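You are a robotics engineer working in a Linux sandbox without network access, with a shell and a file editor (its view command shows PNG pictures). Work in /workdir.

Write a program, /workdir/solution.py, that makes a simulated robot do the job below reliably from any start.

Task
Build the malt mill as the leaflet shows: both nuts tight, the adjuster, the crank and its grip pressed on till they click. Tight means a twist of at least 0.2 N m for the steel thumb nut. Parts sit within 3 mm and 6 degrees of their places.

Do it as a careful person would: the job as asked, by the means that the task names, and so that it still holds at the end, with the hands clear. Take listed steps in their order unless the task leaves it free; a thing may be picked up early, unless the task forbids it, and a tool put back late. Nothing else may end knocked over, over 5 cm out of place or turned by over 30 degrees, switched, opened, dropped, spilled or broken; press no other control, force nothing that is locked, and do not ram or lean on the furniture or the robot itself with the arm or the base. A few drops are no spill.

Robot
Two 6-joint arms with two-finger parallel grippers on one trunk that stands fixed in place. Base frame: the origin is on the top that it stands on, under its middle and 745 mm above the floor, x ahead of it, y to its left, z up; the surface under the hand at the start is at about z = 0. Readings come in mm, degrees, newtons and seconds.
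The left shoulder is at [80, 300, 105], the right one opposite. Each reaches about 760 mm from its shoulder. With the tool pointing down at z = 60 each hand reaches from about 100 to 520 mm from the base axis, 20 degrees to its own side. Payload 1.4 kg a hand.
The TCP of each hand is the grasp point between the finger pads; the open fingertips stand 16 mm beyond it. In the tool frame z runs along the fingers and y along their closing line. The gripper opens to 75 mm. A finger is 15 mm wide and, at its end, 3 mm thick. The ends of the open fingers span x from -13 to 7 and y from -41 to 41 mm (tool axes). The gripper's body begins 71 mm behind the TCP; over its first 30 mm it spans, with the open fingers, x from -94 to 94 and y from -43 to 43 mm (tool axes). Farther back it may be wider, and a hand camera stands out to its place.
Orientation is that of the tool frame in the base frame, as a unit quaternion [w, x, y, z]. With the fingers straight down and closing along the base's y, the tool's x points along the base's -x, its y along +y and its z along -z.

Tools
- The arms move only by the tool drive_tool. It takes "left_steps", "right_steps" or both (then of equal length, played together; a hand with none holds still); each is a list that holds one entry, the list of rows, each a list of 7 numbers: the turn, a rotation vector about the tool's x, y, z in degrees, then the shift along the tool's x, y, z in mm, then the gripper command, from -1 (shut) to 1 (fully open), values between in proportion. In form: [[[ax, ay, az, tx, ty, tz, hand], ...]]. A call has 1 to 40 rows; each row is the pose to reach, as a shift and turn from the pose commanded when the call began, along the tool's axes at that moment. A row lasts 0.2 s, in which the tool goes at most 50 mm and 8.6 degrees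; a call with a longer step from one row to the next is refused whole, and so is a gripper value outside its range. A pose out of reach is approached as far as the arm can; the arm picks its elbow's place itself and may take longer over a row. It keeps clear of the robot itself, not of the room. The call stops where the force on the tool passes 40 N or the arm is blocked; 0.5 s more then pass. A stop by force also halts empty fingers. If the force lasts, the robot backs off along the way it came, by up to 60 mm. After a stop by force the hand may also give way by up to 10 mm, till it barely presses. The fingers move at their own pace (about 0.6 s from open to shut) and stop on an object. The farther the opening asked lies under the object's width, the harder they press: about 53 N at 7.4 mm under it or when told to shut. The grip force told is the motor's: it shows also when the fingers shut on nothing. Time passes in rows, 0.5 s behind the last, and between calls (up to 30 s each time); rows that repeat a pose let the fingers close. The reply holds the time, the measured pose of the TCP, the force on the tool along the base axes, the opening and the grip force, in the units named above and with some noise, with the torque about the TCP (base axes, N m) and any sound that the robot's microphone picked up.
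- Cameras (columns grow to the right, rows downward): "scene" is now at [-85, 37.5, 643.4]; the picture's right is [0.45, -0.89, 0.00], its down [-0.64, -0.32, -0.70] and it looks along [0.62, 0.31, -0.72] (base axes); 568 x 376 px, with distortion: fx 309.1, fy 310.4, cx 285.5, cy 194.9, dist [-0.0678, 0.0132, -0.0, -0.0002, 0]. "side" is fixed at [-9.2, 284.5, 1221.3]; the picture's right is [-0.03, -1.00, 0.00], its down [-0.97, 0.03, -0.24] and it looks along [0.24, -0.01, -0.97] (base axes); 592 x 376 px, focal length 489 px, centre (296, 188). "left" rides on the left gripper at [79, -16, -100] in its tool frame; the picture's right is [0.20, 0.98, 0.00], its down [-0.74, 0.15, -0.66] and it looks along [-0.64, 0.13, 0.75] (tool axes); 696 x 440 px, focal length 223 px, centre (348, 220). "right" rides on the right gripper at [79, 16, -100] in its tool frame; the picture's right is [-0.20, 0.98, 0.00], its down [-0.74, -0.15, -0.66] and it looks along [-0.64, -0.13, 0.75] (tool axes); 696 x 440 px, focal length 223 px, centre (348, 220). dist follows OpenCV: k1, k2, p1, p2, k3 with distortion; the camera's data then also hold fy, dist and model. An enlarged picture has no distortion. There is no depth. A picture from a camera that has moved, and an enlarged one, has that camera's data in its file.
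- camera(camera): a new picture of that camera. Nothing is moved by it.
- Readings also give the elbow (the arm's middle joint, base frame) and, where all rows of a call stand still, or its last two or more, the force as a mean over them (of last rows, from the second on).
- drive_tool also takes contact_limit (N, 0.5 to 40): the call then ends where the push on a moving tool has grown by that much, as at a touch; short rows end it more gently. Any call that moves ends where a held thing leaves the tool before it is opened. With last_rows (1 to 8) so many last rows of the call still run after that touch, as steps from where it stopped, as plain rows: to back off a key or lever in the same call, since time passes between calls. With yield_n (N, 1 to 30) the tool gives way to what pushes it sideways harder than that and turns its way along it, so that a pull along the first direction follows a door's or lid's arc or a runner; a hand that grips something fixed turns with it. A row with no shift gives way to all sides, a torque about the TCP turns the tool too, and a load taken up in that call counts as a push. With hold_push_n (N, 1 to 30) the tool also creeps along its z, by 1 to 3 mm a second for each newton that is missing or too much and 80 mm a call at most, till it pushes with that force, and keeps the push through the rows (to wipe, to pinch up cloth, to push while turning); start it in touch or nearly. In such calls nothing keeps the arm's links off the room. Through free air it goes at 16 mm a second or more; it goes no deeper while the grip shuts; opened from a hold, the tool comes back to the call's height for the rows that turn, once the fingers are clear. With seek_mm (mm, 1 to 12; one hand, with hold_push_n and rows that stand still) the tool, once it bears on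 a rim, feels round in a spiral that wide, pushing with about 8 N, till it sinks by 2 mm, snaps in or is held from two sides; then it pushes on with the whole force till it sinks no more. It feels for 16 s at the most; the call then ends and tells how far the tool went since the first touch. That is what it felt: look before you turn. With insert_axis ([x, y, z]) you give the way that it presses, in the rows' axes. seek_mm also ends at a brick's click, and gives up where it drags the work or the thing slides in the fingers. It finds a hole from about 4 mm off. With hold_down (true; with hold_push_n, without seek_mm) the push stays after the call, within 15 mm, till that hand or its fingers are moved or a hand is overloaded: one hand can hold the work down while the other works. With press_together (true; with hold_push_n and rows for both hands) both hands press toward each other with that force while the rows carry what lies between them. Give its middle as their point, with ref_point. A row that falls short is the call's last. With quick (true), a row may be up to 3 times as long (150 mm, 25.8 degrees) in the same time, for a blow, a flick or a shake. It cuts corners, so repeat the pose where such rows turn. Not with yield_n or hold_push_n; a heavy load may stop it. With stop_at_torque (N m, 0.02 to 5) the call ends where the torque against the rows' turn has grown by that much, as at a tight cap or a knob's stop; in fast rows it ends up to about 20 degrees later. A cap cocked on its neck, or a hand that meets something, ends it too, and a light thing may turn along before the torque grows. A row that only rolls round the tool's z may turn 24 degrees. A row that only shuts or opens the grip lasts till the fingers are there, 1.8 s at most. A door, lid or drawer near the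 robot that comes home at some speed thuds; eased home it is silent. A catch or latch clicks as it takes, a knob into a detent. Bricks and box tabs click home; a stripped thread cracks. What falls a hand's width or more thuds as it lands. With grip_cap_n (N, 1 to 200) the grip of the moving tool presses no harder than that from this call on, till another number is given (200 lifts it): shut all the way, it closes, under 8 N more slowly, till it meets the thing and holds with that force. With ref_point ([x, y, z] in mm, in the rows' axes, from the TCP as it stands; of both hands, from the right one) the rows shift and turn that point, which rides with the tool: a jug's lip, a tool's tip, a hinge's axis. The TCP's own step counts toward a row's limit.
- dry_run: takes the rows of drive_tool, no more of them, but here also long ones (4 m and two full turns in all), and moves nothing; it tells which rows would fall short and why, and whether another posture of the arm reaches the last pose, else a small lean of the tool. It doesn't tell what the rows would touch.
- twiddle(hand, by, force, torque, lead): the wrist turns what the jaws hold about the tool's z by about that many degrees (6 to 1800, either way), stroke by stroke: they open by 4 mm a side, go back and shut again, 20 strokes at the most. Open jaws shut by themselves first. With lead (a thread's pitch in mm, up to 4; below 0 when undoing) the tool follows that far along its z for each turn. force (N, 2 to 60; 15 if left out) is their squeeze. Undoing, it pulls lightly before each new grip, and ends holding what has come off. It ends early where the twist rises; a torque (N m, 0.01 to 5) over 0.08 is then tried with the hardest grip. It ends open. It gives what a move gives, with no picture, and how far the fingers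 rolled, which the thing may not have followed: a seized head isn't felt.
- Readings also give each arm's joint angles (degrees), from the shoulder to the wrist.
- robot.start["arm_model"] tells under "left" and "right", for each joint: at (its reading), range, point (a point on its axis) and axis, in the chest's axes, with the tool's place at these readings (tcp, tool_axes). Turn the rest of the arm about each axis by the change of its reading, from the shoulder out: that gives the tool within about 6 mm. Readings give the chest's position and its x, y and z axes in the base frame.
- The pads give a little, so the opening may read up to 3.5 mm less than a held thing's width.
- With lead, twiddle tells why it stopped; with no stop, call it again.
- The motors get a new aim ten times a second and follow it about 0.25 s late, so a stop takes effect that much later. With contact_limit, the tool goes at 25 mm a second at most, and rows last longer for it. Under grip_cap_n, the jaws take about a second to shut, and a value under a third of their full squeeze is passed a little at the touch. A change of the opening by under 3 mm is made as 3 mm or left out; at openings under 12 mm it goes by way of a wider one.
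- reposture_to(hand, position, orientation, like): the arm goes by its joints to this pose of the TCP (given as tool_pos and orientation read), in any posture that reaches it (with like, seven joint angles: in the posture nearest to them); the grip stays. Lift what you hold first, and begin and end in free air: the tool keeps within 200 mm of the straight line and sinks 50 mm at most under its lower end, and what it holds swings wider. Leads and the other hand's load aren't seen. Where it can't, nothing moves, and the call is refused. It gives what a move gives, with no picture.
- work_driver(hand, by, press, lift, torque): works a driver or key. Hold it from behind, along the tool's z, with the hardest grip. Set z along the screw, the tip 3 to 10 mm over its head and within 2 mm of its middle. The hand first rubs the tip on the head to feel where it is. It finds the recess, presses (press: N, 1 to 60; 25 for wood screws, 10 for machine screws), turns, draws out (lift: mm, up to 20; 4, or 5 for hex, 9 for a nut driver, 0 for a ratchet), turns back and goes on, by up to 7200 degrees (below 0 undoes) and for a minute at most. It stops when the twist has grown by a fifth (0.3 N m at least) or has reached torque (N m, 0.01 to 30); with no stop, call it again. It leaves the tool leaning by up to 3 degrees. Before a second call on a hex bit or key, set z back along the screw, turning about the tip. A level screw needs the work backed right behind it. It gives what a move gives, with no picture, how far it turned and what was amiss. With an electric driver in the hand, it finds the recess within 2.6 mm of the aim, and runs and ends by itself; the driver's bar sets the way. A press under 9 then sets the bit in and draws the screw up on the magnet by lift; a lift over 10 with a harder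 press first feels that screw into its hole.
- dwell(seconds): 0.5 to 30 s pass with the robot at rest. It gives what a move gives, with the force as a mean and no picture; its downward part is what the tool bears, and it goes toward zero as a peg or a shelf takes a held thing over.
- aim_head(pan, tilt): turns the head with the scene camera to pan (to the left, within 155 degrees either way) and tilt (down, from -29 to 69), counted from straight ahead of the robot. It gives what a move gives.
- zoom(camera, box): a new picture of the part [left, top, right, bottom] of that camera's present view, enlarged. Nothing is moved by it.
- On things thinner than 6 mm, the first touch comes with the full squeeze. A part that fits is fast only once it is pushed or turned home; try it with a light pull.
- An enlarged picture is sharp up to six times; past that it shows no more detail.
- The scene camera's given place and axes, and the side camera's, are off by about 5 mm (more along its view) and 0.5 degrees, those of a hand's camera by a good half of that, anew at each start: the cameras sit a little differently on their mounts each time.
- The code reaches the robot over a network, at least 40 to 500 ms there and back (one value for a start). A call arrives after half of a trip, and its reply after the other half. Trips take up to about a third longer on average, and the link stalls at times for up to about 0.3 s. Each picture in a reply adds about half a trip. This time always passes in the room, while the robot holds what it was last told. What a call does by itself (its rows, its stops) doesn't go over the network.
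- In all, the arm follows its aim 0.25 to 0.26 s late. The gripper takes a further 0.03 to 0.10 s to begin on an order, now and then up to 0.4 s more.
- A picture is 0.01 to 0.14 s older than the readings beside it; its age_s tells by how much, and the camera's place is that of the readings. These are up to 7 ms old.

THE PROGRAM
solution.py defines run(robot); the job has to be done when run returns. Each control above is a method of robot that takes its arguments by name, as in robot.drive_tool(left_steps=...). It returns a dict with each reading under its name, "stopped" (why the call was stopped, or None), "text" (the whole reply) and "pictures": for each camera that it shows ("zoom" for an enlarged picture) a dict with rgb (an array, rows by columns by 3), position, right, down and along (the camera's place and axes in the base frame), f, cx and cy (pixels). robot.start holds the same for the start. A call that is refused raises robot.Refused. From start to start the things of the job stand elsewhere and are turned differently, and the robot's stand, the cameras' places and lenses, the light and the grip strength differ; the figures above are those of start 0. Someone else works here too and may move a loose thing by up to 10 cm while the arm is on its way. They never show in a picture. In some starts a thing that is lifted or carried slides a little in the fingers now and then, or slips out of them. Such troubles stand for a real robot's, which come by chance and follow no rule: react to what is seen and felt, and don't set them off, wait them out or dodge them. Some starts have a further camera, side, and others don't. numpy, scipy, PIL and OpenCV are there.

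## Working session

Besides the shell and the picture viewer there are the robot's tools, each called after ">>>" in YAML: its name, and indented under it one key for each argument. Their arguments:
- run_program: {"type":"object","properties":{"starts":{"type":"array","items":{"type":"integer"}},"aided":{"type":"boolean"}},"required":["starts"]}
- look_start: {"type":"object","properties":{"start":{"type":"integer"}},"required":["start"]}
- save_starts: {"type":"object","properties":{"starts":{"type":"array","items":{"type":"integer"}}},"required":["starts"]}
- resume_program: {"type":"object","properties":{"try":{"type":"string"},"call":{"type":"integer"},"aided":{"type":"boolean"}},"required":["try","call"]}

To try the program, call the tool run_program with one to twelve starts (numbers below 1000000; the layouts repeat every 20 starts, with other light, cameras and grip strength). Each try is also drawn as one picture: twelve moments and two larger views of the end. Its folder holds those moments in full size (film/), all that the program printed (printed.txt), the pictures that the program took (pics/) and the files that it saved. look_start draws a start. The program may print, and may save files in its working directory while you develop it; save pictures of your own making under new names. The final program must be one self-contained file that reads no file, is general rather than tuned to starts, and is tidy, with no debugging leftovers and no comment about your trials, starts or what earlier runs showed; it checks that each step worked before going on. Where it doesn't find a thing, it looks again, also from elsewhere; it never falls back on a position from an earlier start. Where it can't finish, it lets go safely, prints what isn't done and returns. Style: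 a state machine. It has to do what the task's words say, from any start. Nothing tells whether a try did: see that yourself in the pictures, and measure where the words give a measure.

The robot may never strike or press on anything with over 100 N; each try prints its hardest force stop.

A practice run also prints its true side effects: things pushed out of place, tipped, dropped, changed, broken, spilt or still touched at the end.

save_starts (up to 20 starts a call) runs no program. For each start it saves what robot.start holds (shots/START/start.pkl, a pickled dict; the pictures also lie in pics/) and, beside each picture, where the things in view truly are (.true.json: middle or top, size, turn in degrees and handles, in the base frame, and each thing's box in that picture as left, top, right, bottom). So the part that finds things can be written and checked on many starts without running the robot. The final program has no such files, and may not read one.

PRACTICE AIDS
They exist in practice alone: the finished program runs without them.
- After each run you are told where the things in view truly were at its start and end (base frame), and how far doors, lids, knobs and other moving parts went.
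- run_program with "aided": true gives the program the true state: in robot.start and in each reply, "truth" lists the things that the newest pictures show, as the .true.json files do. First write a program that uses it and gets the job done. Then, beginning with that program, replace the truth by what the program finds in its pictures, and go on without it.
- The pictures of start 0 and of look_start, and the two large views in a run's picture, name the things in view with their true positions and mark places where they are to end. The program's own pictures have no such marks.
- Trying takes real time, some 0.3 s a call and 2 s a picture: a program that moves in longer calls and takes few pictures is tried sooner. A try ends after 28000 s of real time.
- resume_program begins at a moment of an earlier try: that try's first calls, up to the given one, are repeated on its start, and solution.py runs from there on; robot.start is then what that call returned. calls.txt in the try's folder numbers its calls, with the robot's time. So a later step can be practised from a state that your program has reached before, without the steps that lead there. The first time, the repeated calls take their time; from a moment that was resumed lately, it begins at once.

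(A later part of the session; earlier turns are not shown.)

```bash
cd /workdir; cat src/l_hand.py
```

```text
# ---------------------------------------------------------------- looking closely

def spread_along(frame, deviations):
    """The covariance of a twist whose standard deviations are given along the axes of a frame."""
    axes = np.kron(np.eye(2), frame[:3, :3])
    return axes @ np.diag(np.square(deviations, dtype=float)) @ axes.T


def refit(thing, views, spread, pivot=None):
    """The thing's pose after it is moved onto its edges in the views, about the pivot, and the support for that."""
    pivot = thing.kind.middle if pivot is None else pivot
    fit = refine(Shape().add(thing.kind.shape, -pivot), thing.frame @ shift(pivot), views, spread,
                 (1.5, 1.0, 0.6, 0.3, 0.2))
    return fit.frame @ shift(-pivot), fit.support


class Mill:
    """The base and the parts that sit on it."""

    def __init__(self, base):
        self.base, self.parts = base, []

    def seat(self, step):
        return self.base.frame @ shift(step.seat)

    def swung(self, frame, angles):
        """A pose turned about the crank's axis."""
        axis = self.base.frame @ shift([ROLLER_X, 0, 0])
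        return axis @ turn(2, angles) @ inverse(axis) @ frame

    def whole(self):
        shape = Shape().add(BASE.shape, np.zeros(3))
        for part in self.parts:
            if part.kind not in (CRANK, GRIP):
                shape.add(part.kind.shape, apply(inverse(self.base.frame), part.frame[:3, 3]))
        return Thing(Kind("mill", shape), self.base.frame)

    def move_to(self, frame):
        move = level([*frame[:2, 3], heading(frame[:3, 0])]) @ inverse(self.base.frame)
        for thing in (self.base, *self.parts):
            thing.frame = move @ thing.frame

    def search(self, view):
        """Finds the mill in a wide view, where it may have been pushed by a hand's width."""
        shape, frame = self.whole().kind.shape, self.base.frame
        leads = [best_of(shape, displaced(frame, 112, 4, [yaw]), [view], 4) for yaw in range(-36, 37, 4)]
        leads = [frame] + [lead for lead, _ in sorted(leads, key=lambda lead: -lead[1])[:3]]
        fits = [refine(shape, lead, [view], [0.3, 0.3, 3, 5, 5, 1], (4, 2.5, 1.5, 1, 0.6)) for lead in leads]
        log("search", [10 * fit.support for fit in fits], views=[view], things=[Thing(Kind("mill", shape), max(fits, key=lambda fit: fit.support).frame)])
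        self.move_to(max(fits, key=lambda fit: fit.support).frame)

    def locate(self, views):
        """Corrects the mill's place by views that show much of it, and returns how it lies off that in them."""
        whole = self.whole()
        whole.frame = best_of(whole.kind.shape, displaced(whole.frame, 5, 1, (-3, -1.5, 0, 1.5, 3)), views[:1], 1.5)[0]
        frame, support = refit(whole, views, [0.3, 0.3, 1, 2, 2, 1], 40 * UP)
        log("mill", support, offset_from(frame, self.base.frame), views=views, things=[Thing(whole.kind, frame)])
        if support < 0.2:
            raise Trouble("the mill is not where it was")
        self.move_to(frame)
        return frame @ inverse(self.base.frame)

    def offset(self, views):
        """How the mill lies off its place, by the little that the calibration misses in the posture of the views."""
        whole = self.whole()
        frame, support = refit(whole, views, [0.15, 0.15, 0.25, 0.7, 0.7, 0.7], 60 * UP)
        log("offset", support, offset_from(frame, self.base.frame), views=views, things=[Thing(whole.kind, frame)])
        return frame @ inverse(self.base.frame), support


# ---------------------------------------------------------------- the skills of the hand

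# Where a part that catches is tried next: along and across the camera's line of sight.
PECKS = (0, 0), (0, 0), (0, 0), (1.3, 0), (-1.3, 0), (0, 1.3), (0, -1.3), (2.6, 0), (-2.6, 0), (0, 0), (4, 0), (-4, 0)
ASIDE, DEEP = np.array([[0.8, 0, 0.6], [-0.6, 0, 0.8]])  # across and along that line, between the fingers
THREAD_PITCH = 1.25


class Hand:
    """Takes, carries and fits parts, guided by its camera."""

    def __init__(self, arm):
        self.arm, self.room, self.grasp = arm, arm.room, None

    def carried(self):
        """The held part, where it is in the room."""
        return Thing(self.room.held.kind, self.arm.tool @ self.room.held.frame)

    def look(self, points):
        return take_view(self.arm, points)

    def look_from(self, points, distances, tilts, apart_from=(), above=0.0, along=(0, 0, 0)):
        """Goes to a near viewpoint with a free sight and takes a picture of the points.

        It is best unlike those of some views, and along a direction; the hand stays above a height.
        """
        middle = points.mean(0)
        for leeway in (0, 15, 45):
            postures, ways = viewpoints(self.room, points, (distances[0], distances[1] + 3 * leeway),
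                                        (max(tilts[0] - leeway, 0), min(tilts[1] + leeway, 80)), self.arm.width, above)
            if len(postures) > (leeway < 45) * 5:
                break
        else:
            raise Trouble("no place to look from")
        costs = effort(postures, self.arm.target) - 900 * np.abs(ways @ along)
        sights = middle + ways[:, None] * np.arange(10, 150, 10)[:, None]
        for view in apart_from:
            costs += 12 * np.maximum(35 - angle_between(ways, view.camera[:3, 3] - middle), 0)
        for thing in self.room.things:
            if not thing.is_block and thing.distance(middle) > 0:
                costs += 80 * np.sum(thing.distance(sights) < 6, 1)
        self.arm.travel(postures[costs.argmin()])
        return self.look(points)

    def follow(self, path, fastest=10.0):
        self.arm.glide(path, np.full(len(path), FAR), fastest)

    def back_off(self):
        self.follow(self.room.way_out(self.room.calibration.tool(self.arm.target), self.arm.width))

    def come_in(self, tool, opening):
        """Goes to a tight pose of the tool by its best straight way in."""
        path = self.room.way_out(tool, opening)
        self.arm.travel(path[-1], opening)
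        self.follow(path[::-1], 6)

    def study(self, part, above):
        """Looks at a resting part from two sides; returns what it turns out to be, and a view of its surroundings."""
        distances = np.add((120, 170), 0.9 * above or part.kind.shape.size / 3)
        points, others = part.surround(18), self.room.without(part)
        views = [self.look_from(points, distances, (0, 25), above=above)]
        wide = self.look(part.surround(60))
        blind_hole = part.frame[:3, 2] * [1, 1, 0] * (part.kind in (GRIP, ADJUSTER))
        views.append(self.look_from(points, distances, (30, 50), views, above, blind_hole))
        views = [view.among(others, part) for view in views]
        leads = ranked(glance(guess.dropped(others), views, 16) for guess in [part] + twins(part))
        find = ranked(identify(lead.thing.dropped(others), views, others) for lead in leads[:2])[0]
        log("study", part.kind.name, find.thing.kind.name, find.score, offset_from(find.thing.frame, part.frame), views=views, things=[find.thing])
        return find, wide

    def sight(self, part, expected):
        """Takes one more picture of a resting part and corrects its pose, which may have changed a little."""
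        views = [self.look(part.surround(8)).among(self.room.things, part)]
        if views[0].shows(part.skin()).mean() < 0.35:
            return
        tilt = 2 if abs(expected[2, 2]) < 0.99 else 0.3
        frame, support = refit(Thing(part.kind, expected), views, [tilt / 2, tilt / 2, 1, 0.8, 0.8, 0.6])
        moved = best_of(part.kind.shape, displaced(expected, 7, 1, (-4, 0, 4)), views, 1)[0]
        other = refit(Thing(part.kind, moved), views, [tilt, tilt, 3, 2, 2, 0.6])
        if other[1] > support + 0.08:
            frame, support = other
        log("sight", part.kind.name, support, other[1], offset_from(frame, expected), views=views, things=[Thing(part.kind, frame)])
        part.frame = frame
        if support < 0.22 or length(offset_from(frame, expected)[3:]) > 4.5:
            raise Trouble(f"the {part.kind.name} is not where it was")

    def close_in(self, part, plan):
        """Puts the open fingers around a part, looking at it on the way."""
        arm, room = self.arm, self.room
        part.frame = plan.source
        path = room.way_out(part.frame @ plan.grasp.frame, plan.opening)
        away = room.calibration.tool(path[-1])[:3, 3] - room.calibration.tool(path[0])[:3, 3]
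        arm.travel(path[-1], plan.opening)
        self.sight(part, plan.source)
        for share in (0.55, 0, 0):
            arm.slide(shift(share * away) @ part.frame @ plan.grasp.frame, 6)
            arm.settle()
            self.sight(part, plan.source)
            miss = length(apply(part.frame @ plan.grasp.frame - arm.tool, PAD_POINTS[1]))
            if miss < 2:
                break
        log("miss", miss, arm.lag(), arm.width)
        if miss > (3.2 if part.kind.is_small else 5):
            raise Trouble(f"the fingers do not get around the {part.kind.name}")

    def clasp(self, part, plan):
        """Grasps a part as planned."""
        arm, room, self.grasp = self.arm, self.room, plan.grasp
        self.close_in(part, plan)
        held = inverse(arm.tool) @ part.frame
        arm.set_jaws(SHUT)
        log("shut", arm.width, arm.reply["left_finger_force"], arm.lag())
        self.check_hold()
        room.things.remove(part)
        room.held = Thing(part.kind, shift([0, -apply(held @ plan.grasp.frame, PAD_POINTS[1])[1], 0]) @ held)

    def take(self, part, plan):
        """Grasps a part as planned and lifts it."""
        arm = self.arm
        self.clasp(part, plan)
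        arm.play([arm.target] * 2, self.weight())
        if plan.rise > LIFT:
            arm.slide(shift(plan.rise * UP) @ arm.tool, 6)
        self.back_off()
        log("lifted", arm.lag(), arm.reply["left_wrist_force"])
        self.sight_held()

    def weight(self):
        held = self.room.held
        return Load(-held.kind.weight * UP, apply(held.frame, held.kind.centre)) if held else Load()

    def is_holding(self):
        return self.grasp.width - 4.5 < self.arm.width < self.grasp.width + 2

    def check_hold(self):
        if not self.is_holding():
            raise Trouble("the fingers do not hold the part")

    def sight_held(self, views=()):
        """Corrects the pose of the part between the fingers, where it may have slid or turned.

        A picture tells little of a slide along its line of sight, so that takes more evidence.
        """
        self.check_hold()
        views = views or [self.look(self.carried().surround(6))]
        part, tool, held, pad = self.carried(), views[-1].tool, self.room.held.frame, PAD_POINTS[1]
        views, pivot = [view.among(self.room.things, part) for view in views], apply(inverse(held), pad)
        frame, support = refit(part, views, spread_along(tool, [1, 2, 1, 0.7, 0.7, 0.7]), pivot)
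        supports = [support]  # dev
        for depths in ([0], np.arange(-6, 7, 3)):
            angle, aside, deep = grid(np.arange(-30, 31, 2.5), np.arange(-8, 9), depths)
            slips = shift(pad + np.outer(aside, ASIDE) + np.outer(deep, DEEP)) @ turn(1, angle) @ shift(-pad)
            slipped = Thing(part.kind, best_of(part.kind.shape, tool @ slips @ held, views[:1], 1.2)[0])
            other, merit = refit(slipped, views, spread_along(tool, [2, 4, 2, 2.5, 0.7, 2.5]), pivot)
            supports.append(merit)  # dev
            merit -= 0.04 + 0.02 * abs(apply(other - part.frame, part.kind.middle) @ tool[:3, :3] @ DEEP)
            if merit > support:
                frame, support = other, merit
        log("held", "%.2f/%.2f/%.2f" % tuple(supports), offset_from(inverse(tool) @ frame, held), self.arm.width, views=views, things=[Thing(part.kind, frame)])
        if support < 0.15:
            raise Trouble(f"the {part.kind.name} is not to be seen between the fingers")
        self.room.held.frame = inverse(tool) @ frame

    def plan_for(self, spots):
        """How the part, as it is held now, is left on the first of the spots that allows it."""
        grasp = replace(self.grasp, frame=inverse(self.room.held.frame))
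        for spot, slack in itertools.product(spots, (5, 2)):
            (cost,), (target,) = hardships(self.room, spot, [grasp], self.room.things, slack)
            if np.isfinite(cost):
                return Plan(cost, grasp, grasp.width + 2 * slack, None, target, spot)
        raise Trouble("the part cannot be left there as it is held")

    def bring(self, plan, height):
        """Carries the held part to a height over its spot; returns the plan, made anew if the part has slid."""
        arm, room, path = self.arm, self.room, None
        for _ in range(4):
            slip = to_twist(room.held.frame @ plan.grasp.frame)
            if length(slip[:3]) > 6 or length(slip[3:]) > 3.5:
                plan = self.plan_for([plan.spot])
                log("replanned", slip, plan.cost)
            elif path is not None:
                break
            path = room.way_out(plan.spot.lift(height) @ plan.target @ inverse(room.held.frame), arm.width)
            arm.travel(path[-1])
            self.sight_held()
        arm.slide(plan.spot.lift(height) @ plan.target @ inverse(room.held.frame), 6)
        return plan

    def line_up(self, mill, step):
        """Looks at the held part and at the mouth of its seat; returns how the mill and that mouth lie off."""
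        mouth = apply(mill.seat(step), step.entry * UP)
        views = [self.look(np.concatenate([around(mouth, 50), self.carried().corners()])), self.look(around(mouth, 22))]
        self.sight_held(views)
        views = [view.behind([self.carried()]) for view in views]
        (fix, support), sway = mill.offset(views), np.zeros(3)
        for host in mill.parts:
            if host.kind is step.loose_host:
                views = [view.behind(view.blockers + [part for part in mill.parts if part is not host]) for view in views]
                frame, spread = fix @ host.frame, [0.5, 0.5] + [0.05] * 4
                if host.kind is CRANK:
                    frame, spread = best_of(CRANK.shape, frame @ turn(2, np.arange(-20, 21) / 2), views, 1)[0], [0.5] * 6
                frame, support = refit(Thing(host.kind, frame), views, spread, 8 * UP)
                upright = pose(mill.base.frame[:3, :3], host.frame[:3, 3])
                sway = apply(frame @ inverse(upright) - fix, mouth) * [1, 1, 0]
                log("sway", support, sway, views=views[1:], things=[Thing(host.kind, frame)])
        if support < 0.1:
            raise Trouble(f"the seat of the {step.kind.name} is not where it was")
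        return fix, sway

    def insert(self, mill, step, plan):
        """Lines the held part up over its seat by sight and lowers it, trying around where it catches."""
        arm, room = self.arm, self.room
        fix, sway, trim, height = np.eye(4), np.zeros(3), np.zeros(3), step.entry + 4

        def tool_at(height):
            aside = peck - trim + sway * np.clip((height - 9) / 18, 0, 1)
            return shift(aside) @ fix @ plan.spot.lift(height - step.drop) @ plan.target @ inverse(room.held.frame)

        def go(*heights):
            """Goes through the heights and tells how far off the last the part has ended."""
            arm.play(room.calibration.solve(np.array([tool_at(height) for height in heights + heights[-1:]])))
            self.check_hold()
            log("go", heights[-1], peck, trim, arm.lag(room.held.frame[:3, 3]) - trim, arm.push, arm.clicks)
            return arm.lag(room.held.frame[:3, 3]) - trim

        for attempt, (along, across) in enumerate(PECKS):
            if attempt in (0, 2, 9):
                fix, sway = self.line_up(mill, step)
            peck = apply(turn(2, heading(arm.tool[:3, :3] @ DEEP)), [along, across, 0])
            for _ in range(3):
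                off = go(height + 2, height + 2, height + 0.5, height - 1)
                trim[:2] += 0.7 * off[:2]
                if length(off[:2]) < 0.7:
                    break
            aim, idle, behind, floor = height - 1, arm.push, off[2], step.slack - 8
            while aim > floor and length(off[:2]) < 4 and off[2] - behind < (5.5 if arm.push < idle + 3.5 else 2.5):
                below = [mouth for mouth in (step.entry, *step.catches, floor + 5) if mouth < aim + 5]
                last, aim = aim, max(aim - np.clip(aim - max(below, default=0) - 2, 5, 15), floor)
                off = go(*np.linspace(last, aim, 5)[1:])
            engaged = 0.75 * min((step.entry, *step.catches))
            if aim + off[2] < max(step.slack, engaged * (attempt > 1)) and length(off[:2]) < 5:
                return
            height = step.entry + 4
            if length(off[:2]) < 4 and attempt + 1 < len(PECKS):
                height = min(aim + off[2] + 4, height)
            go(*np.linspace(aim, height, int((height - aim) / 4) + 3)[1:])
        raise Trouble(f"the {step.kind.name} does not go in")

    def press(self, force, point, depth):
        """Presses down at a point of the tool, harder and harder till it clicks or slips, and lets up again."""
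        arm, clicks = self.arm, self.arm.clicks
        arm.target = arm.joints
        for push in np.linspace(0, force, int(force / 5) + 2)[1:]:
            arm.play([arm.target] * 3, Load(push * UP, point))
            log("press", push, arm.lag(point), arm.reply["left_wrist_force"], arm.clicks)
            if arm.clicks > clicks or max(-arm.lag(point)[2] - depth + 3, length(arm.lag(point)[:2])) > 7 + 0.2 * push:
                break
        arm.target = arm.joints
        arm.play([arm.target] * 4, self.weight())

    def straighten(self, mill, step):
        """Swings the crank by its held grip till it points along the mill."""
        arm, across = self.arm, mill.base.frame[:3, 1]
        for _ in range(4):
            sway = self.line_up(mill, step)[1] @ across
            if abs(sway) < 1:
                break
            arm.slide(shift(-sway * across) @ self.room.calibration.tool(arm.target), 2)

    def poke(self, part, force, depth):
        """Presses on top of a part with the shut fingertips."""
        tool = plan_poke(self.room, apply(part.frame @ spins(60 if part.kind.is_round else 180), part.kind.crown))
        self.come_in(shift(6 * UP) @ tool, SHUT)
        self.arm.settle(FINGERTIP)
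        self.arm.slide(shift(-2 * UP) @ tool, 3)
        self.press(force, FINGERTIP, depth)
        self.back_off()

    def release(self, opening):
        """Lets go of the held part, first only just, so that it comes to rest; returns the part."""
        arm, part = self.arm, self.carried()
        arm.target, arm.bias = arm.joints, np.zeros(6)
        self.room.held = None
        self.room.things.append(part)
        arm.play([arm.target] * 8, Load(), min(self.grasp.width + 2.5, opening))
        arm.set_jaws(opening)
        return part

    def put_down(self, plan):
        """Sets the held part on the mat and returns it."""
        plan = self.bring(plan, 3)
        self.arm.slide(shift(-2 * UP) @ plan.target @ inverse(self.room.held.frame), 2)
        log("down", self.arm.lag(), self.arm.push)
        return self.release(plan.opening)

    def gauge(self, mill, step, least_support):
        """Looks at a seat from the side, and from further sides if in doubt; returns the part as it is there, or None."""
        part, views, shape = Thing(step.kind, mill.seat(step)), [], step.kind.shape
        for _ in range(3):
            pair = [self.look_from(np.r_[around(part.middle(), 55), part.corners()], (150, 220), (45, 70), views),
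                    self.look(np.r_[part.surround(8), part.surround(8) + 12 * UP])]
            bare = [view.behind([part]) for view in pair]
            fix = mill.offset(bare)[0] if views or step.kind is GRIP else mill.locate(bare)
            part.frame, seat = mill.seat(step), mill.seat(step)
            views += [view.moved(inverse(fix)).behind([mill.base] + mill.parts) for view in pair]
            guesses = displaced(seat, 1.5, 1.5)
            if step.kind in (CRANK, GRIP):
                guesses = mill.swung(seat, np.arange(-25, 26.0))
            guesses = (shift(np.outer(np.arange(-2, min(step.entry, 44), 0.5), UP))[:, None] @ guesses).reshape(-1, 4, 4)
            frame, _ = max([best_of(shape, some, views[1::2], 0.8) for some in np.array_split(guesses, 5)],
                           key=lambda best: best[1])
            frame, support = refit(Thing(step.kind, frame), views[1::2], [1, 1, 1, 0.7, 0.7, 1.5])
            found = Thing(step.kind, frame)
            log("gauge", step.kind.name, support, offset_from(frame, seat), np.array(off_colour(found, views[1::2])), views=views[-1:], things=[found])
            if support > least_support and (len(views) > 2 or (found.middle() - part.middle())[2] < SEATED):
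                return found
        return None

    def screw(self, mill, step, nut):
        """Turns a nut down its thread, stroke by stroke and looking how far it has got, till it is tight."""
        arm, room, seat, fix = self.arm, self.room, mill.seat(step), np.eye(4)
        grasp, first, last = plan_strokes(room, nut, seat)
        height, axis = max((nut.frame - seat)[2, 3], 0), apply(inverse(grasp.frame), NUT.centre)
        log("strokes", first, last, describe(seat @ turn(2, first) @ grasp.frame), height)

        def tools(angles):
            """The poses of the tool at some angles of the stroke, following the thread."""
            heights = np.maximum(height + THREAD_PITCH * (np.asarray(angles) - first) / 360, 0)
            return fix @ seat @ shift(np.outer(heights, UP)) @ turn(2, angles) @ grasp.frame

        def swing_to(start, end, pace, **changes):
            angles = np.r_[np.linspace(start, end, int(abs(end - start) / pace) + 2)[1:], end]
            arm.play(room.calibration.solve(tools(angles)), **changes)

        def tighten():
            """Makes a slow stroke, and returns the highest twist that has lasted."""
            angle, twists, peak = first, [0.0, 0.0], 0.0
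            while angle > last and peak < AMPLY_TIGHT:
                start, angle = angle, max(angle - (3.5 if twists[-1] > 0.08 else 7), last)
                swing_to(start, angle, 2)
                twists.append(arm.twist)
                peak = max(peak, np.mean(twists[-3:]))
            log("tight", peak, " ".join("%.2f" % twist for twist in twists[2:]))
            swing_to(angle, max(angle - 35, last), 3)
            return peak

        self.come_in(tools([first])[0], STROKE_OPENING)
        resists, peaks = False, [0.0, 0.0]
        for stroke in range(int(4000 / (first - last))):
            if stroke % 3 == 0:
                views = [self.look(around(nut.middle(), 45)), self.look(nut.surround(12))]
                fix = mill.offset([view.behind([nut]) for view in views])[0]
                views, heights = [views[1].behind([mill.base] + mill.parts)], np.arange(-1, height + 3, 0.25)
                frame, agreement = best_of(NUT.shape, fix @ seat @ shift(np.outer(heights, UP)), views, 0.7)
                log("nut", agreement, height, (frame - fix @ seat)[2, 3], views=views, things=[Thing(NUT, frame)])
                height = (frame - fix @ seat)[2, 3] if agreement > 0.2 else height
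                swing_to(first, first, 1)
            arm.settle(axis)
            arm.set_jaws(SHUT)
            if abs(arm.width - grasp.width + 1) > 4:
                raise Trouble("the fingers do not hold the nut")
            arm.play([arm.target] * 2, Load(step.push * UP, axis))
            if resists:
                peaks.append(tighten())
            else:
                swing_to(first, last, 7)
            log("stroke", stroke, height, arm.twist, arm.reply["left_wrist_force"], arm.lag(axis), arm.width, arm.reply["left_finger_force"])
            height = max(height + THREAD_PITCH * (last - first) / 360, 0)
            resists, nut.frame = arm.twist > 0.15 or height < 0.2, seat @ shift(height * UP)
            arm.target, arm.bias = arm.joints, np.zeros(6)
            arm.set_jaws(STROKE_OPENING, Load())
            if peaks[-1] >= AMPLY_TIGHT or min(peaks[-2:]) >= TIGHT:
                return
            swing_to(last, first, 14, quick=True)
        raise Trouble("the nut does not get tight")
```

```bash
cd /workdir; cat src/m_builder.py; cat dev/h.py; cat dev/lib.py dev/ed.py
```

```text
# ---------------------------------------------------------------- the job

WORKPLACES = (340, 310, 30), (340, 160, 30), (340, 460, 30), (220, 310, 30)
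UNKNOWN_HEIGHT = 170.0  # no loose part stands higher
PATIENCE = 8  # how often one step may go wrong


class State(Enum):
    CALIBRATE = auto()
    SURVEY = auto()
    INSPECT = auto()
    GRASP = auto()
    PUT_DOWN = auto()
    INSERT = auto()
    SEAT = auto()
    CHECK = auto()
    SCREW = auto()
    PRESS = auto()
    RECOVER = auto()
    REGAIN = auto()
    PARK = auto()
    DONE = auto()


@dataclass
class Progress:
    """How far the present step has got."""
    part: Thing = None
    plan: Plan = None
    placed: bool = False
    fast: bool = False
    efforts: int = 0
    failures: int = 0
    surveys: int = 0
    lost_at: np.ndarray = None


class Builder:
    """The state machine: each state is a method that does its work and returns the next state."""

    def __init__(self, robot):
        self.room = Room()
        self.arm = Arm(robot, self.room)
        self.hand = Hand(self.arm)
        self.state, self.done, self.now = State.CALIBRATE, 0, Progress()
        self.mill = self.bench = None

    @property
    def step(self):
        return LEAFLET[self.done]

    @property
    def loose(self):
        return [thing for thing in self.room.things if thing.kind in PARTS and thing not in self.mill.parts]

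    @property
    def missing(self):
        """The kinds of the parts that are still needed and whose places are not known."""
        needed, known = Counter(step.kind for step in LEAFLET[self.done:]), Counter(part.kind for part in self.loose)
        return list((needed - known).elements())

    def arrange(self, loose):
        """Sets up the room with these loose parts in it."""
        fixed = [self.mill.base, self.bench] + surroundings(self.bench.frame, loose) + TRUNK
        self.room.things = fixed + self.mill.parts + loose

    def advance(self):
        try:
            self.state = getattr(self, self.state.name.lower())()
        except (Trouble, ValueError) as trouble:
            log("TROUBLE", self.done, self.state.name, repr(trouble), "" if isinstance(trouble, Trouble) else traceback.format_exc())
            self.now.failures += 1
            self.state = State.RECOVER if self.now.failures <= PATIENCE else State.PARK
            print(f"step {self.done + 1}: {trouble}")

    def calibrate(self):
        """Finds the mill's base and learns from pictures of it where the hand truly is."""
        arm, room, hand = self.arm, self.room, self.hand
        room.things = [block((100, -250, 0), (700, 950, UNKNOWN_HEIGHT)), block((580, -450, 0), (780, 1050, 600))] + TRUNK
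        arm.reset()
        if not self.now.failures:
            arm.glide(np.linspace(arm.target, arm.target + [0, -13, -7, -2, 0, 0], 10), np.full(10, 20.0), jaws=SHUT)
        for place in np.array(WORKPLACES, float):
            view = hand.look_from(patch(place, 200), (380, 430), (0, 12))
            base = spot_base(view, place)
            if base is not None:
                break
        else:
            raise Trouble("the base is not to be seen")
        sightings = [(view.stance, inverse(view.camera) @ base)]
        room.calibration, base = calibrate(sightings)
        arm.target = arm.joints
        outline = np.r_[np.stack(grid((-112, 0, 112), (-68, 68), [-20]), 1), np.stack(grid((-75, 75), (-15, 15), [128]), 1)]
        postures, chosen = viewpoints(room, apply(base, outline), (240, 330), (0, 45), SHUT)[0], [arm.target]
        postures = postures[postures[:, 1] > -36]
        for _ in range(11):
            chosen.append(postures[np.min([length((postures - c) * [1, 1, 1, 1, 1, 0.6]) for c in chosen], 0).argmax()])
        del chosen[0]
        while chosen:
            arm.travel(chosen.pop(effort(np.array(chosen), arm.target).argmin()))
            view = hand.look(apply(base, outline))
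            fit = sight_base(view, base, 36 if len(sightings) < 5 else 9)
            if fit.support > 0.45:
                sightings.append((view.stance, inverse(view.camera) @ fit.frame))
                room.calibration, base = calibrate(sightings)
                arm.target = arm.joints
        log("cal", np.array([sighting_miss(s, room.calibration, base) for s in sightings]), room.calibration.errors[0])
        sightings = [sighting for sighting in sightings if sighting_miss(sighting, room.calibration, base) < 5]
        if len(sightings) < 9:
            raise Trouble("the base was not seen well enough")
        room.calibration, base = calibrate(sightings)
        arm.target = arm.joints
        self.mill, self.bench = Mill(Thing(BASE, base)), Thing(BENCH, base @ BENCH_FROM_BASE)
        self.arrange([])
        return State.SURVEY

    def survey(self):
        """Looks for the missing parts, around the place where one was lost or else everywhere."""
        room, bench, now, near, spent = self.room, self.bench, self.now, self.now.lost_at, []
        if near is None:
            places = np.array([apply(bench.frame, (x, y, 20)) for row, y in enumerate(np.linspace(-370, 420, 6))
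                               for x in (-195, -35, 120)[::(-1) ** row]])
            places += room.random.normal(0, [20, 20, 0]) * bool(now.surveys)
            area, floors = bench.frame[:3, 3] + [[-330, -490, 0], [250, 530, 0]], (0, MAT_TOP, 26)
        else:
            places = apply(spins(72), [70, 0, 0]) + [*near[:2], 20]
            area, floors = near + [[-190], [190]], (0, MAT_TOP, 28, 42, 144)
        self.arm.set_jaws(SHUT)
        views = [self.hand.look_from(patch(place, 125), (290, 350), (0, 10), above=UNKNOWN_HEIGHT + 20) for place in places]
        if near is None:
            bench.frame = refine(BENCH.shape, bench.frame, views, [0.01, 0.01, 0.5, 3, 3, 0.01], (4, 2.5, 1.5, 1, 0.6)).frame
            now.surveys += 1
            self.arrange(self.loose if self.missing and now.surveys % 4 else [])
        now.part = now.lost_at = None
        LOG.get("views", lambda *a: 0)(views)
        for patience in (3, 6, 12):
            if self.missing:
                finds = find_parts(self.missing, Sweep(views, *area, room.things, floors), spent, patience)
                self.arrange(self.loose + [find.thing for find in finds])
                log("found", [(find.thing.kind.name, round(find.score, 2), find.thing.middle().round().tolist()) for find in finds].__repr__())
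                doubtful = [find.thing for find in finds if find.score < 0.75 or not find.thing.kind.is_small]
                spent += [part for part in doubtful if not self.confirm(part, UNKNOWN_HEIGHT)]
        log("missing", [kind.name for kind in self.missing].__repr__())
        urgent = self.step.kind in self.missing or self.missing and not self.done
        if urgent and (near is not None or now.surveys % 3):
            return State.SURVEY
        if all(part.kind is not self.step.kind for part in self.loose):
            raise Trouble(f"no {self.step.kind.name} is to be found")
        return State.INSPECT

    def confirm(self, part, above=0.0):
        """Corrects a part and those near it by a close look, or forgets it; says if it is there."""
        find, wide = self.hand.study(part, above)
        kind, there = find.thing.kind, find.score > 0.55
        if there:
            part.frame = find.thing.frame
            rivals = [other for other in self.loose if other.kind is kind and kind is not part.kind]
            for rival in rivals:
                rival.kind = part.kind
            if rivals or kind in self.missing:
                part.kind = kind
        for other in self.loose:
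            views = [wide.among(self.room.things, other)]
            if other is not part and other.is_near(part, 45) and views[0].shows(other.skin()).mean() > 0.8:
                find = home_in(other, views, self.room.without(other))
                log("near", other.kind.name, find.score, offset_from(find.thing.frame, other.frame))
                other.frame = find.thing.frame if find.score > 0.6 else other.frame
        self.arrange([other for other in self.loose if there or other is not part])
        return there

    def inspect(self):
        """Picks a part for the present step and takes a close look at it."""
        now, parts = self.now, [part for part in self.loose if part.kind is self.step.kind]
        if now.part not in self.loose:
            if not parts:
                return State.SURVEY
            now.part = max(parts, key=lambda part: part.frame[2, 2])
        kind = now.part.kind
        if not self.confirm(now.part):
            now.lost_at = now.part.middle()
            raise Trouble(f"the {kind.name} is gone from its place")
        if now.part.kind is not kind:
            now.part = None
            raise Trouble(f"this is not the {kind.name}")
        return State.GRASP

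    def grasp(self):
        """Takes the part for the mill, or for the mat if it must be grasped anew or only lies in the way."""
        now, part, room = self.now, self.now.part, self.room
        goals = goals_of(self.step, self.mill.base) if part.kind is self.step.kind else []
        plans = (plan_move(room, self.bench, part, spot, self.rise_of(part))
                 for spot in goals or [anywhere(room, self.bench, part)])
        now.plan = next(filter(None, plans), None)
        if not now.plan:
            others = [other for other in self.loose if other.is_near(part, 40) or other.kind is part.kind]
            now.part = room.random.choice([other for other in others if other is not part] or [part])
            raise Trouble(f"no way to grasp the {part.kind.name}")
        log("PLAN", self.done, part.kind.name, now.plan.cost, now.plan.grasp.width, now.plan.opening, describe(now.plan.source @ now.plan.grasp.frame), describe(now.plan.target @ now.plan.grasp.frame), now.plan.spot in goals, now.plan.spot.leans)
        self.hand.take(part, now.plan)
        return State.INSERT if now.plan.spot in goals else State.PUT_DOWN

    def rise_of(self, part):
        """How far a part has to be lifted to come free, which is farther where it is caught over its seat."""
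        offset = apply(inverse(self.mill.seat(self.step)), part.middle()) - part.kind.middle
        return max(self.step.entry + 5 - offset[2], LIFT) if length(offset[:2]) < 6 else LIFT

    def put_down(self):
        part = self.hand.put_down(self.now.plan)
        self.now.part, self.now.efforts = part if part.kind is self.step.kind else None, self.now.efforts + 1
        self.hand.back_off()
        if self.now.efforts > 6:
            raise Trouble(f"the {part.kind.name} does not get into a grasp that fits")
        return State.INSPECT

    def insert(self):
        now, step, clicks = self.now, self.step, self.arm.clicks
        now.plan = self.hand.bring(now.plan, step.entry + 4 - step.drop)
        self.hand.insert(self.mill, step, now.plan)
        now.placed, now.efforts, now.fast = True, 0, step.clicks and self.arm.clicks > clicks
        return State.SEAT

    def seat(self):
        """Presses the held part home and lets go of it."""
        now, step, hand, clicks = self.now, self.step, self.hand, self.arm.clicks
        if not now.fast:
            hand.press(step.push, self.room.held.frame[:3, 3], step.slack)
            now.fast = step.clicks and self.arm.clicks > clicks
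        if step.kind is GRIP:
            hand.straighten(self.mill, step)
        now.part = hand.release(now.plan.opening)
        hand.back_off()
        return State.CHECK

    def check(self):
        """Looks whether the part sits in its place, and goes on to the next step only if it does."""
        now, step, mill = self.now, self.step, self.mill
        found = self.hand.gauge(mill, step, 0.22 if now.fast or step.kind is GRIP else 0.3)
        seat = mill.seat(step)
        self.arrange([part for part in self.loose if part is not now.part] + [found] * bool(found))
        now.part, now.placed = found, bool(found)
        if not found:
            now.lost_at = seat[:3, 3]
            return State.SURVEY
        _, aside, height = apply(inverse(seat), found.middle()) - step.kind.middle
        unfastened = (step.clicks or step.kind is NUT) and not now.fast
        amiss = height > (2 if now.fast else 1) * SEATED or step.kind is GRIP and abs(aside) > 2.5
        if unfastened and step.kind is NUT or now.efforts < 2 and (unfastened or amiss):
            now.efforts += 1
            return State.SCREW if step.kind is NUT else State.PRESS
        if height > (1 if unfastened else 2) * SEATED:
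            now.placed, now.efforts = now.fast, 0
            raise Trouble(f"the {step.kind.name} does not go down")
        now.part.frame = seat @ turn(2, heading((inverse(seat) @ found.frame)[:3, 0]) * (step.kind is CRANK))
        mill.parts.append(now.part)
        log("DONE", self.done, step.kind.name, height, self.arm.reply["time_s"])
        self.done, self.now, self.room.dislike = self.done + 1, Progress(), np.zeros((3, 3))
        return State.INSPECT if self.done < len(LEAFLET) else State.PARK

    def screw(self):
        self.hand.screw(self.mill, self.step, self.now.part)
        self.now.fast = True
        self.hand.back_off()
        return State.CHECK

    def press(self):
        """Presses once more on a part that is not home: with the fingertips, or, as the grip sways, holding it."""
        now, step, clicks = self.now, self.step, self.arm.clicks
        if step.kind is GRIP:
            now.plan = plan_hold(self.room, now.part, step.push)
            self.hand.clasp(now.part, now.plan)
            return State.SEAT
        self.hand.poke(now.part, CLICK_PUSH if step.clicks else 15, (now.part.frame - self.mill.seat(step))[2, 3])
        now.fast |= step.clicks and self.arm.clicks > clicks
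        return State.CHECK

    def recover(self):
        """Frees the hand after something went wrong: a held part is left on its seat or put on the mat."""
        now, arm, room, hand = self.now, self.arm, self.room, self.hand
        if not self.mill:
            return State.CALIBRATE
        arm.load, room.dislike = hand.weight(), room.random.normal(0, 2, (3, 3))
        arm.target, arm.bias = arm.joints, np.zeros(6)
        if arm.reply["stopped"]:
            with suppress(Trouble):
                arm.reset()
        if room.held:
            part = hand.carried()
            offset = apply(inverse(self.mill.seat(self.step)), part.middle()) - part.kind.middle
            on_seat = now.placed or part.kind is self.step.kind and length(offset[:2]) < 6 and offset[2] < self.step.entry
            if not hand.is_holding():
                room.held, now.part, now.placed, now.lost_at = None, part, on_seat, None if on_seat else part.middle()
                room.things += [part] * int(on_seat)
            elif on_seat:
                now.part, now.placed = hand.release(hand.grasp.width + 5), True
            else:
                hand.back_off()
                now.part = hand.put_down(hand.plan_for([anywhere(room, self.bench, part)] + anyhow(room, self.bench, part)))
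        elif arm.jaws == SHUT and arm.width > 3:
            arm.set_jaws(min(arm.width + 7, OPEN), Load())
        arm.play([arm.target], Load())
        hand.back_off()
        return State.REGAIN

    def regain(self):
        """Makes sure of the mill's place and takes up the step again."""
        now, mill, hand = self.now, self.mill, self.hand
        mill.search(hand.look_from(patch(mill.base.frame[:3, 3], 200), (360, 420), (10, 35), above=UNKNOWN_HEIGHT))
        mill.locate([hand.look_from(mill.whole().surround(10), (230, 300), (25, 50))])
        if now.placed or self.step.kind in self.missing and now.failures % 4 == 0:
            return State.CHECK
        return State.SURVEY if now.lost_at is not None or now.failures % 3 == 0 else State.INSPECT

    def park(self):
        """Lets go of what is still held, takes the hand well clear and says what is not done."""
        arm, room, hand = self.arm, self.room, self.hand
        with suppress(Trouble, ValueError):
            arm.reset()
            if room.held:
                arm.slide(shift(hand.carried().dropped(room.things).middle() - hand.carried().middle()) @ arm.tool, 5)
        with suppress(Trouble, ValueError):
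            if room.held or arm.jaws == SHUT and arm.width > 3:
                room.held = None
                arm.set_jaws(min(arm.width + 8, OPEN), Load())
            if self.mill:
                hand.back_off()
                hand.look_from(self.mill.whole().surround(40), (330, 400), (10, 45), above=250)
        undone = [step.kind.name for step in LEAFLET[self.done:]]
        print("Not done: " + ", ".join(undone) if undone else "The mill is built.")
        return State.DONE


def run(robot):
    builder = Builder(robot)
    while builder.state is not State.DONE:
        builder.advance()
import sys;sys.path.insert(0,'/workdir/dev')
from lib import *
import lib
class Aided(Builder):
    def survey(self):
        if self.mill.parts or self.loose or self.now.failures: return super().survey()
        T=truth(self.layout);plate=[t for t in T if 'plate' in t['name']][0]['centre']
        self.arrange(truth_things(T,move=self.bench.frame@shift([100-plate[0],-plate[1],0])));return State.INSPECT
def keep_views(V):
    LOG['sv']=LOG.get('sv',0)+1;b=LOG['b']
    pickle.dump(([(pack(v),v.tool,v.camera) for v in V],b.bench.frame,b.mill.base.frame,[(t.kind.name,t.frame) for t in b.mill.parts],[(t.kind.name,t.frame) for t in b.loose]),open('survey%d.pkl'%LOG['sv'],'wb'))
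def run(robot,until=16,state=None,cls=Builder,fix=None,subset=None):
    st=int(os.getcwd().split('start')[-1])
    if isinstance(state,dict): state=state[st]
    if state and not state.endswith('pkl'): state='%s/states/%s.pkl'%tuple(state.split(':'))
    if subset and st in subset: lib.LEAFLET=[LEAFLET[i] for i in subset[st]];cls=Aided
    robot=Counted(robot,int(state.split('/')[-1][:-4]) if state else 0)
    b=load_state('/workdir/runs/'+state,robot) if state else cls(robot)
    b.layout=st%20;LOG['views']=keep_views;LOG['b']=b
    if fix: fix(b)
    while b.state is not State.DONE and (b.done<until or until==16):
        t=time.process_time();b.advance();save_state(b,robot,'%s t=%.0f cpu=%.0f'%(b.state.name,b.arm.reply['time_s'],time.process_time()-t))
class Enough(Exception): pass
class Views(Builder):
    def advance(self):
        def stop(V): keep_views(V);raise Enough
        LOG['views']=stop
        try: super().advance()
        except Enough: self.state=State.DONE
import re,glob,os,sys,pickle,time,json,traceback
for _f in sorted(glob.glob('/workdir/src/*.py')): exec(compile(open(_f).read(),_f,'exec'))
np.set_printoptions(precision=2,suppress=True,linewidth=190)
cv2.setNumThreads(1)
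sys.path.insert(0,'/workdir/dev')
from sheet import sheet
def bright(rgb): return (255*(rgb/255.)**.75).astype('u1')
def overlay(v,items,zoom=1,crop=None,spacing=1.5):
    im=cv2.resize(bright(v.rgb),None,fx=zoom,fy=zoom,interpolation=cv2.INTER_CUBIC);allp=[]
    for k,it in enumerate(items):
        sh,fr=(it.kind.shape,it.frame) if hasattr(it,'kind') else it
        _,px,_=v.outline(sh,fr,spacing);px=(px+.5)*zoom-.5;allp.append(px)
        for p in px: cv2.circle(im,tuple(map(int,np.round(p*8))),4,[(0,255,255),(255,0,255),(0,255,0),(255,255,0)][k%4],-1,cv2.LINE_AA,3)
    if crop and sum(map(len,allp)):
        p=np.concatenate(allp);c=(p.min(0)+p.max(0))/2;h=max((np.ptp(p,axis=0)/[1.4,1]).max()/2*crop,20)
        im=cv2.getRectSubPix(im,(int(2.8*h),int(2*h)),tuple(map(float,c)))
    return im
def truth(start):
    out={}
    for c in('scene','side','left','right'):
        for t in json.load(open(f'/workdir/shots/{start%20}/pics/000_{c}.true.json'))['things']: out[(t['name'],*t['centre'])]=t
    return list(out.values())
def pack(v): return dict(rgb=v.rgb,f=v.focal,cx=v.centre[0]+.5,cy=v.centre[1]+.5,joints=v.stance.joints,torques=v.stance.torques,opening=v.opening)
def unpack(d): return View(d,Stance(d['joints'],d['torques']),d['opening'])
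def survey_data(s,run='012'):
    f=f'/workdir/runs/{run}_start{s}/views.pkl';cd,B=pickle.load(open(f.replace('views','cal'),'rb'));c=Calibration(**cd)
    return [unpack(d).place(c) for d in pickle.load(open(f,'rb'))],c,B
STARTS=(0,22,3,45,66,8,29,12,57,38)
NAMES={'bronze bush':BUSH,'short idler roller':SHORT_ROLLER,'white thrust ring':RING,'black spacer tube':TUBE,'red end plate':PLATE,'steel thumb nut':NUT,'yellow gap adjuster':ADJUSTER,'green crank':CRANK,'wooden crank grip':GRIP}
def kind_of(name): return LONG_ROLLER if name.startswith('long') else NAMES.get(name)
def true_parts(s,bench):
    T=[(kind_of(t['name']),np.array(t['centre']),t['tilt']) for t in truth(s) if kind_of(t['name'])]
    T+={2:[(RING,np.array([301,711,5.]),0)],9:[(RING,np.array([292,698,11.]),90)],12:[(BUSH,np.array([129,335,8.]),0)],15:[(BUSH,np.array([211,358,20.]),0)],16:[(BUSH,np.array([226,643,20.]),0),(BUSH,np.array([271,674,20.]),0)]}.get(s%20,[])
    return [(k,apply(bench,c-[310 if s%20==12 else 360,320,0]),t) for k,c,t in T]
def truth_things(T,bench_true=None,move=np.eye(4),flip=1):
    out=[]
    for t in T:
        k=kind_of(t['name'])
        if not k: continue
        tilt=t['tilt']
        if k is CRANK: R=turn(2,t['yaw']+180*(flip>0))@turn(0,-tilt)
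        elif k is PLATE: R=turn(2,t['yaw'])
        else: R=turn(2,t['yaw']+90*flip)@turn(1,tilt)
        out.append(Thing(k,move@shift(t['centre'])@R@shift(-k.shape.corners.mean(0))))
    return out
def describe(tool): return 'tilt%d/%d z%d'%(angle_between(-tool[:3,2],UP)*np.sign(tool[2,0]+1e-6),heading(tool[:3,0]),tool[2,3])
LOG=dict(n=0,robot=None)
def log(*a,views=(),things=()):
    f=lambda x:('%.2f'%x if isinstance(x,(float,np.floating)) else np.array2string(np.asarray(x),precision=1,separator=' ').replace('  ',' ') if isinstance(x,(list,np.ndarray)) else str(x))
    r=LOG['robot'];tag=''
    if r is not None:
        for v in views:
            LOG['n']+=1;tag+=' #%d'%LOG['n'];os.makedirs('ov',exist_ok=True)
            cv2.imwrite('ov/%03d.jpg'%LOG['n'],overlay(v,things,spacing=2)[...,::-1])
            pickle.dump((pack(v),v.tool,v.camera,[(t.kind.name,t.frame) for t in things],[(t.kind.name,t.frame) for t in v.blockers]),open('ov/%03d.pkl'%LOG['n'],'wb'))
    open('log.txt','a').write(' '.join(map(f,a))+tag+(' @%d'%r.calls if r else '')+'\n')
class Counted:
    def __init__(s,robot,calls=0): s.robot,s.calls,s.start,s.Refused=robot,calls,robot.start,robot.Refused;LOG['robot']=s
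    def __getattr__(s,n):
        def f(**k):
            s.calls+=1;r=getattr(s.robot,n)(**k)
            odd=[l for l in r.get('text','').split('\n') if l.strip() and not l.startswith(('left_','right_','time_s','chest','head pan','left joints allow')) and 'times; it has' not in l]
            if odd: log('ROBOT',n,' / '.join(odd)[:200])
            return r
        return f
KINDS={k.name:k for k in PARTS+(BASE,BENCH)}
def save_state(obj,robot,tag):
    class P(pickle.Pickler):
        def persistent_id(s,o):
            if o is robot: return 'robot'
            if isinstance(o,Kind) and KINDS.get(o.name) is o: return 'K'+o.name
            if isinstance(o,Step): return "S%d"%LEAFLET.index(o)
            if isinstance(o,dict) and 'pictures' in o: return {k:v for k,v in o.items() if k!='pictures'}
    os.makedirs('states',exist_ok=True);P(open('states/%d.pkl'%robot.calls,'wb')).dump(obj);log('STATE',tag)
def load_state(path,robot):
    class U(pickle.Unpickler):
        def persistent_load(s,i): return i if isinstance(i,dict) else robot if i=='robot' else KINDS[i[1:]] if i[0]=='K' else LEAFLET[int(i[1:])]
    return U(open(path,'rb')).load()
def load_ov(run,n):
    d,tool,cam,T,Bl=pickle.load(open('/workdir/runs/%s/ov/%03d.pkl'%(run,n),'rb'));v=unpack(d);v.tool,v.camera=tool,cam
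    v.blockers=[Thing(KINDS[k],f) for k,f in Bl if k in KINDS];return v,[Thing(KINDS.get(k,BASE),f) for k,f in T]

SURVEYS={int(f.split('start')[1].split('/')[0]):f for f in sorted(glob.glob('/workdir/runs/*/survey1.pkl'))}
def survey_of(s):
    if s not in SURVEYS:
        V,c,B=survey_data(s);bench=refine(BENCH.shape,B@BENCH_FROM_BASE,V[12:],[.01,.01,.5,3,3,.01],(4,2.5,1.5,1,.6)).frame;return V[12:],bench,B
    D,bench,B,_,_=pickle.load(open(SURVEYS[s],'rb'));V=[]
    for d,t,c in D: v=unpack(d);v.tool,v.camera=t,c;V.append(v)
    return V,bench,B
def sub(f,old,new,n=1):
    s=open('/workdir/src/'+f).read();assert s.count(old)==n,(f,old,s.count(old));open('/workdir/src/'+f,'w').write(s.replace(old,new))
def between(f,a,b,new):
    s=open('/workdir/src/'+f).read();i=s.index(a);j=s.index(b,i) if b else len(s);open('/workdir/src/'+f,'w').write(s[:i]+new+s[j:])
```

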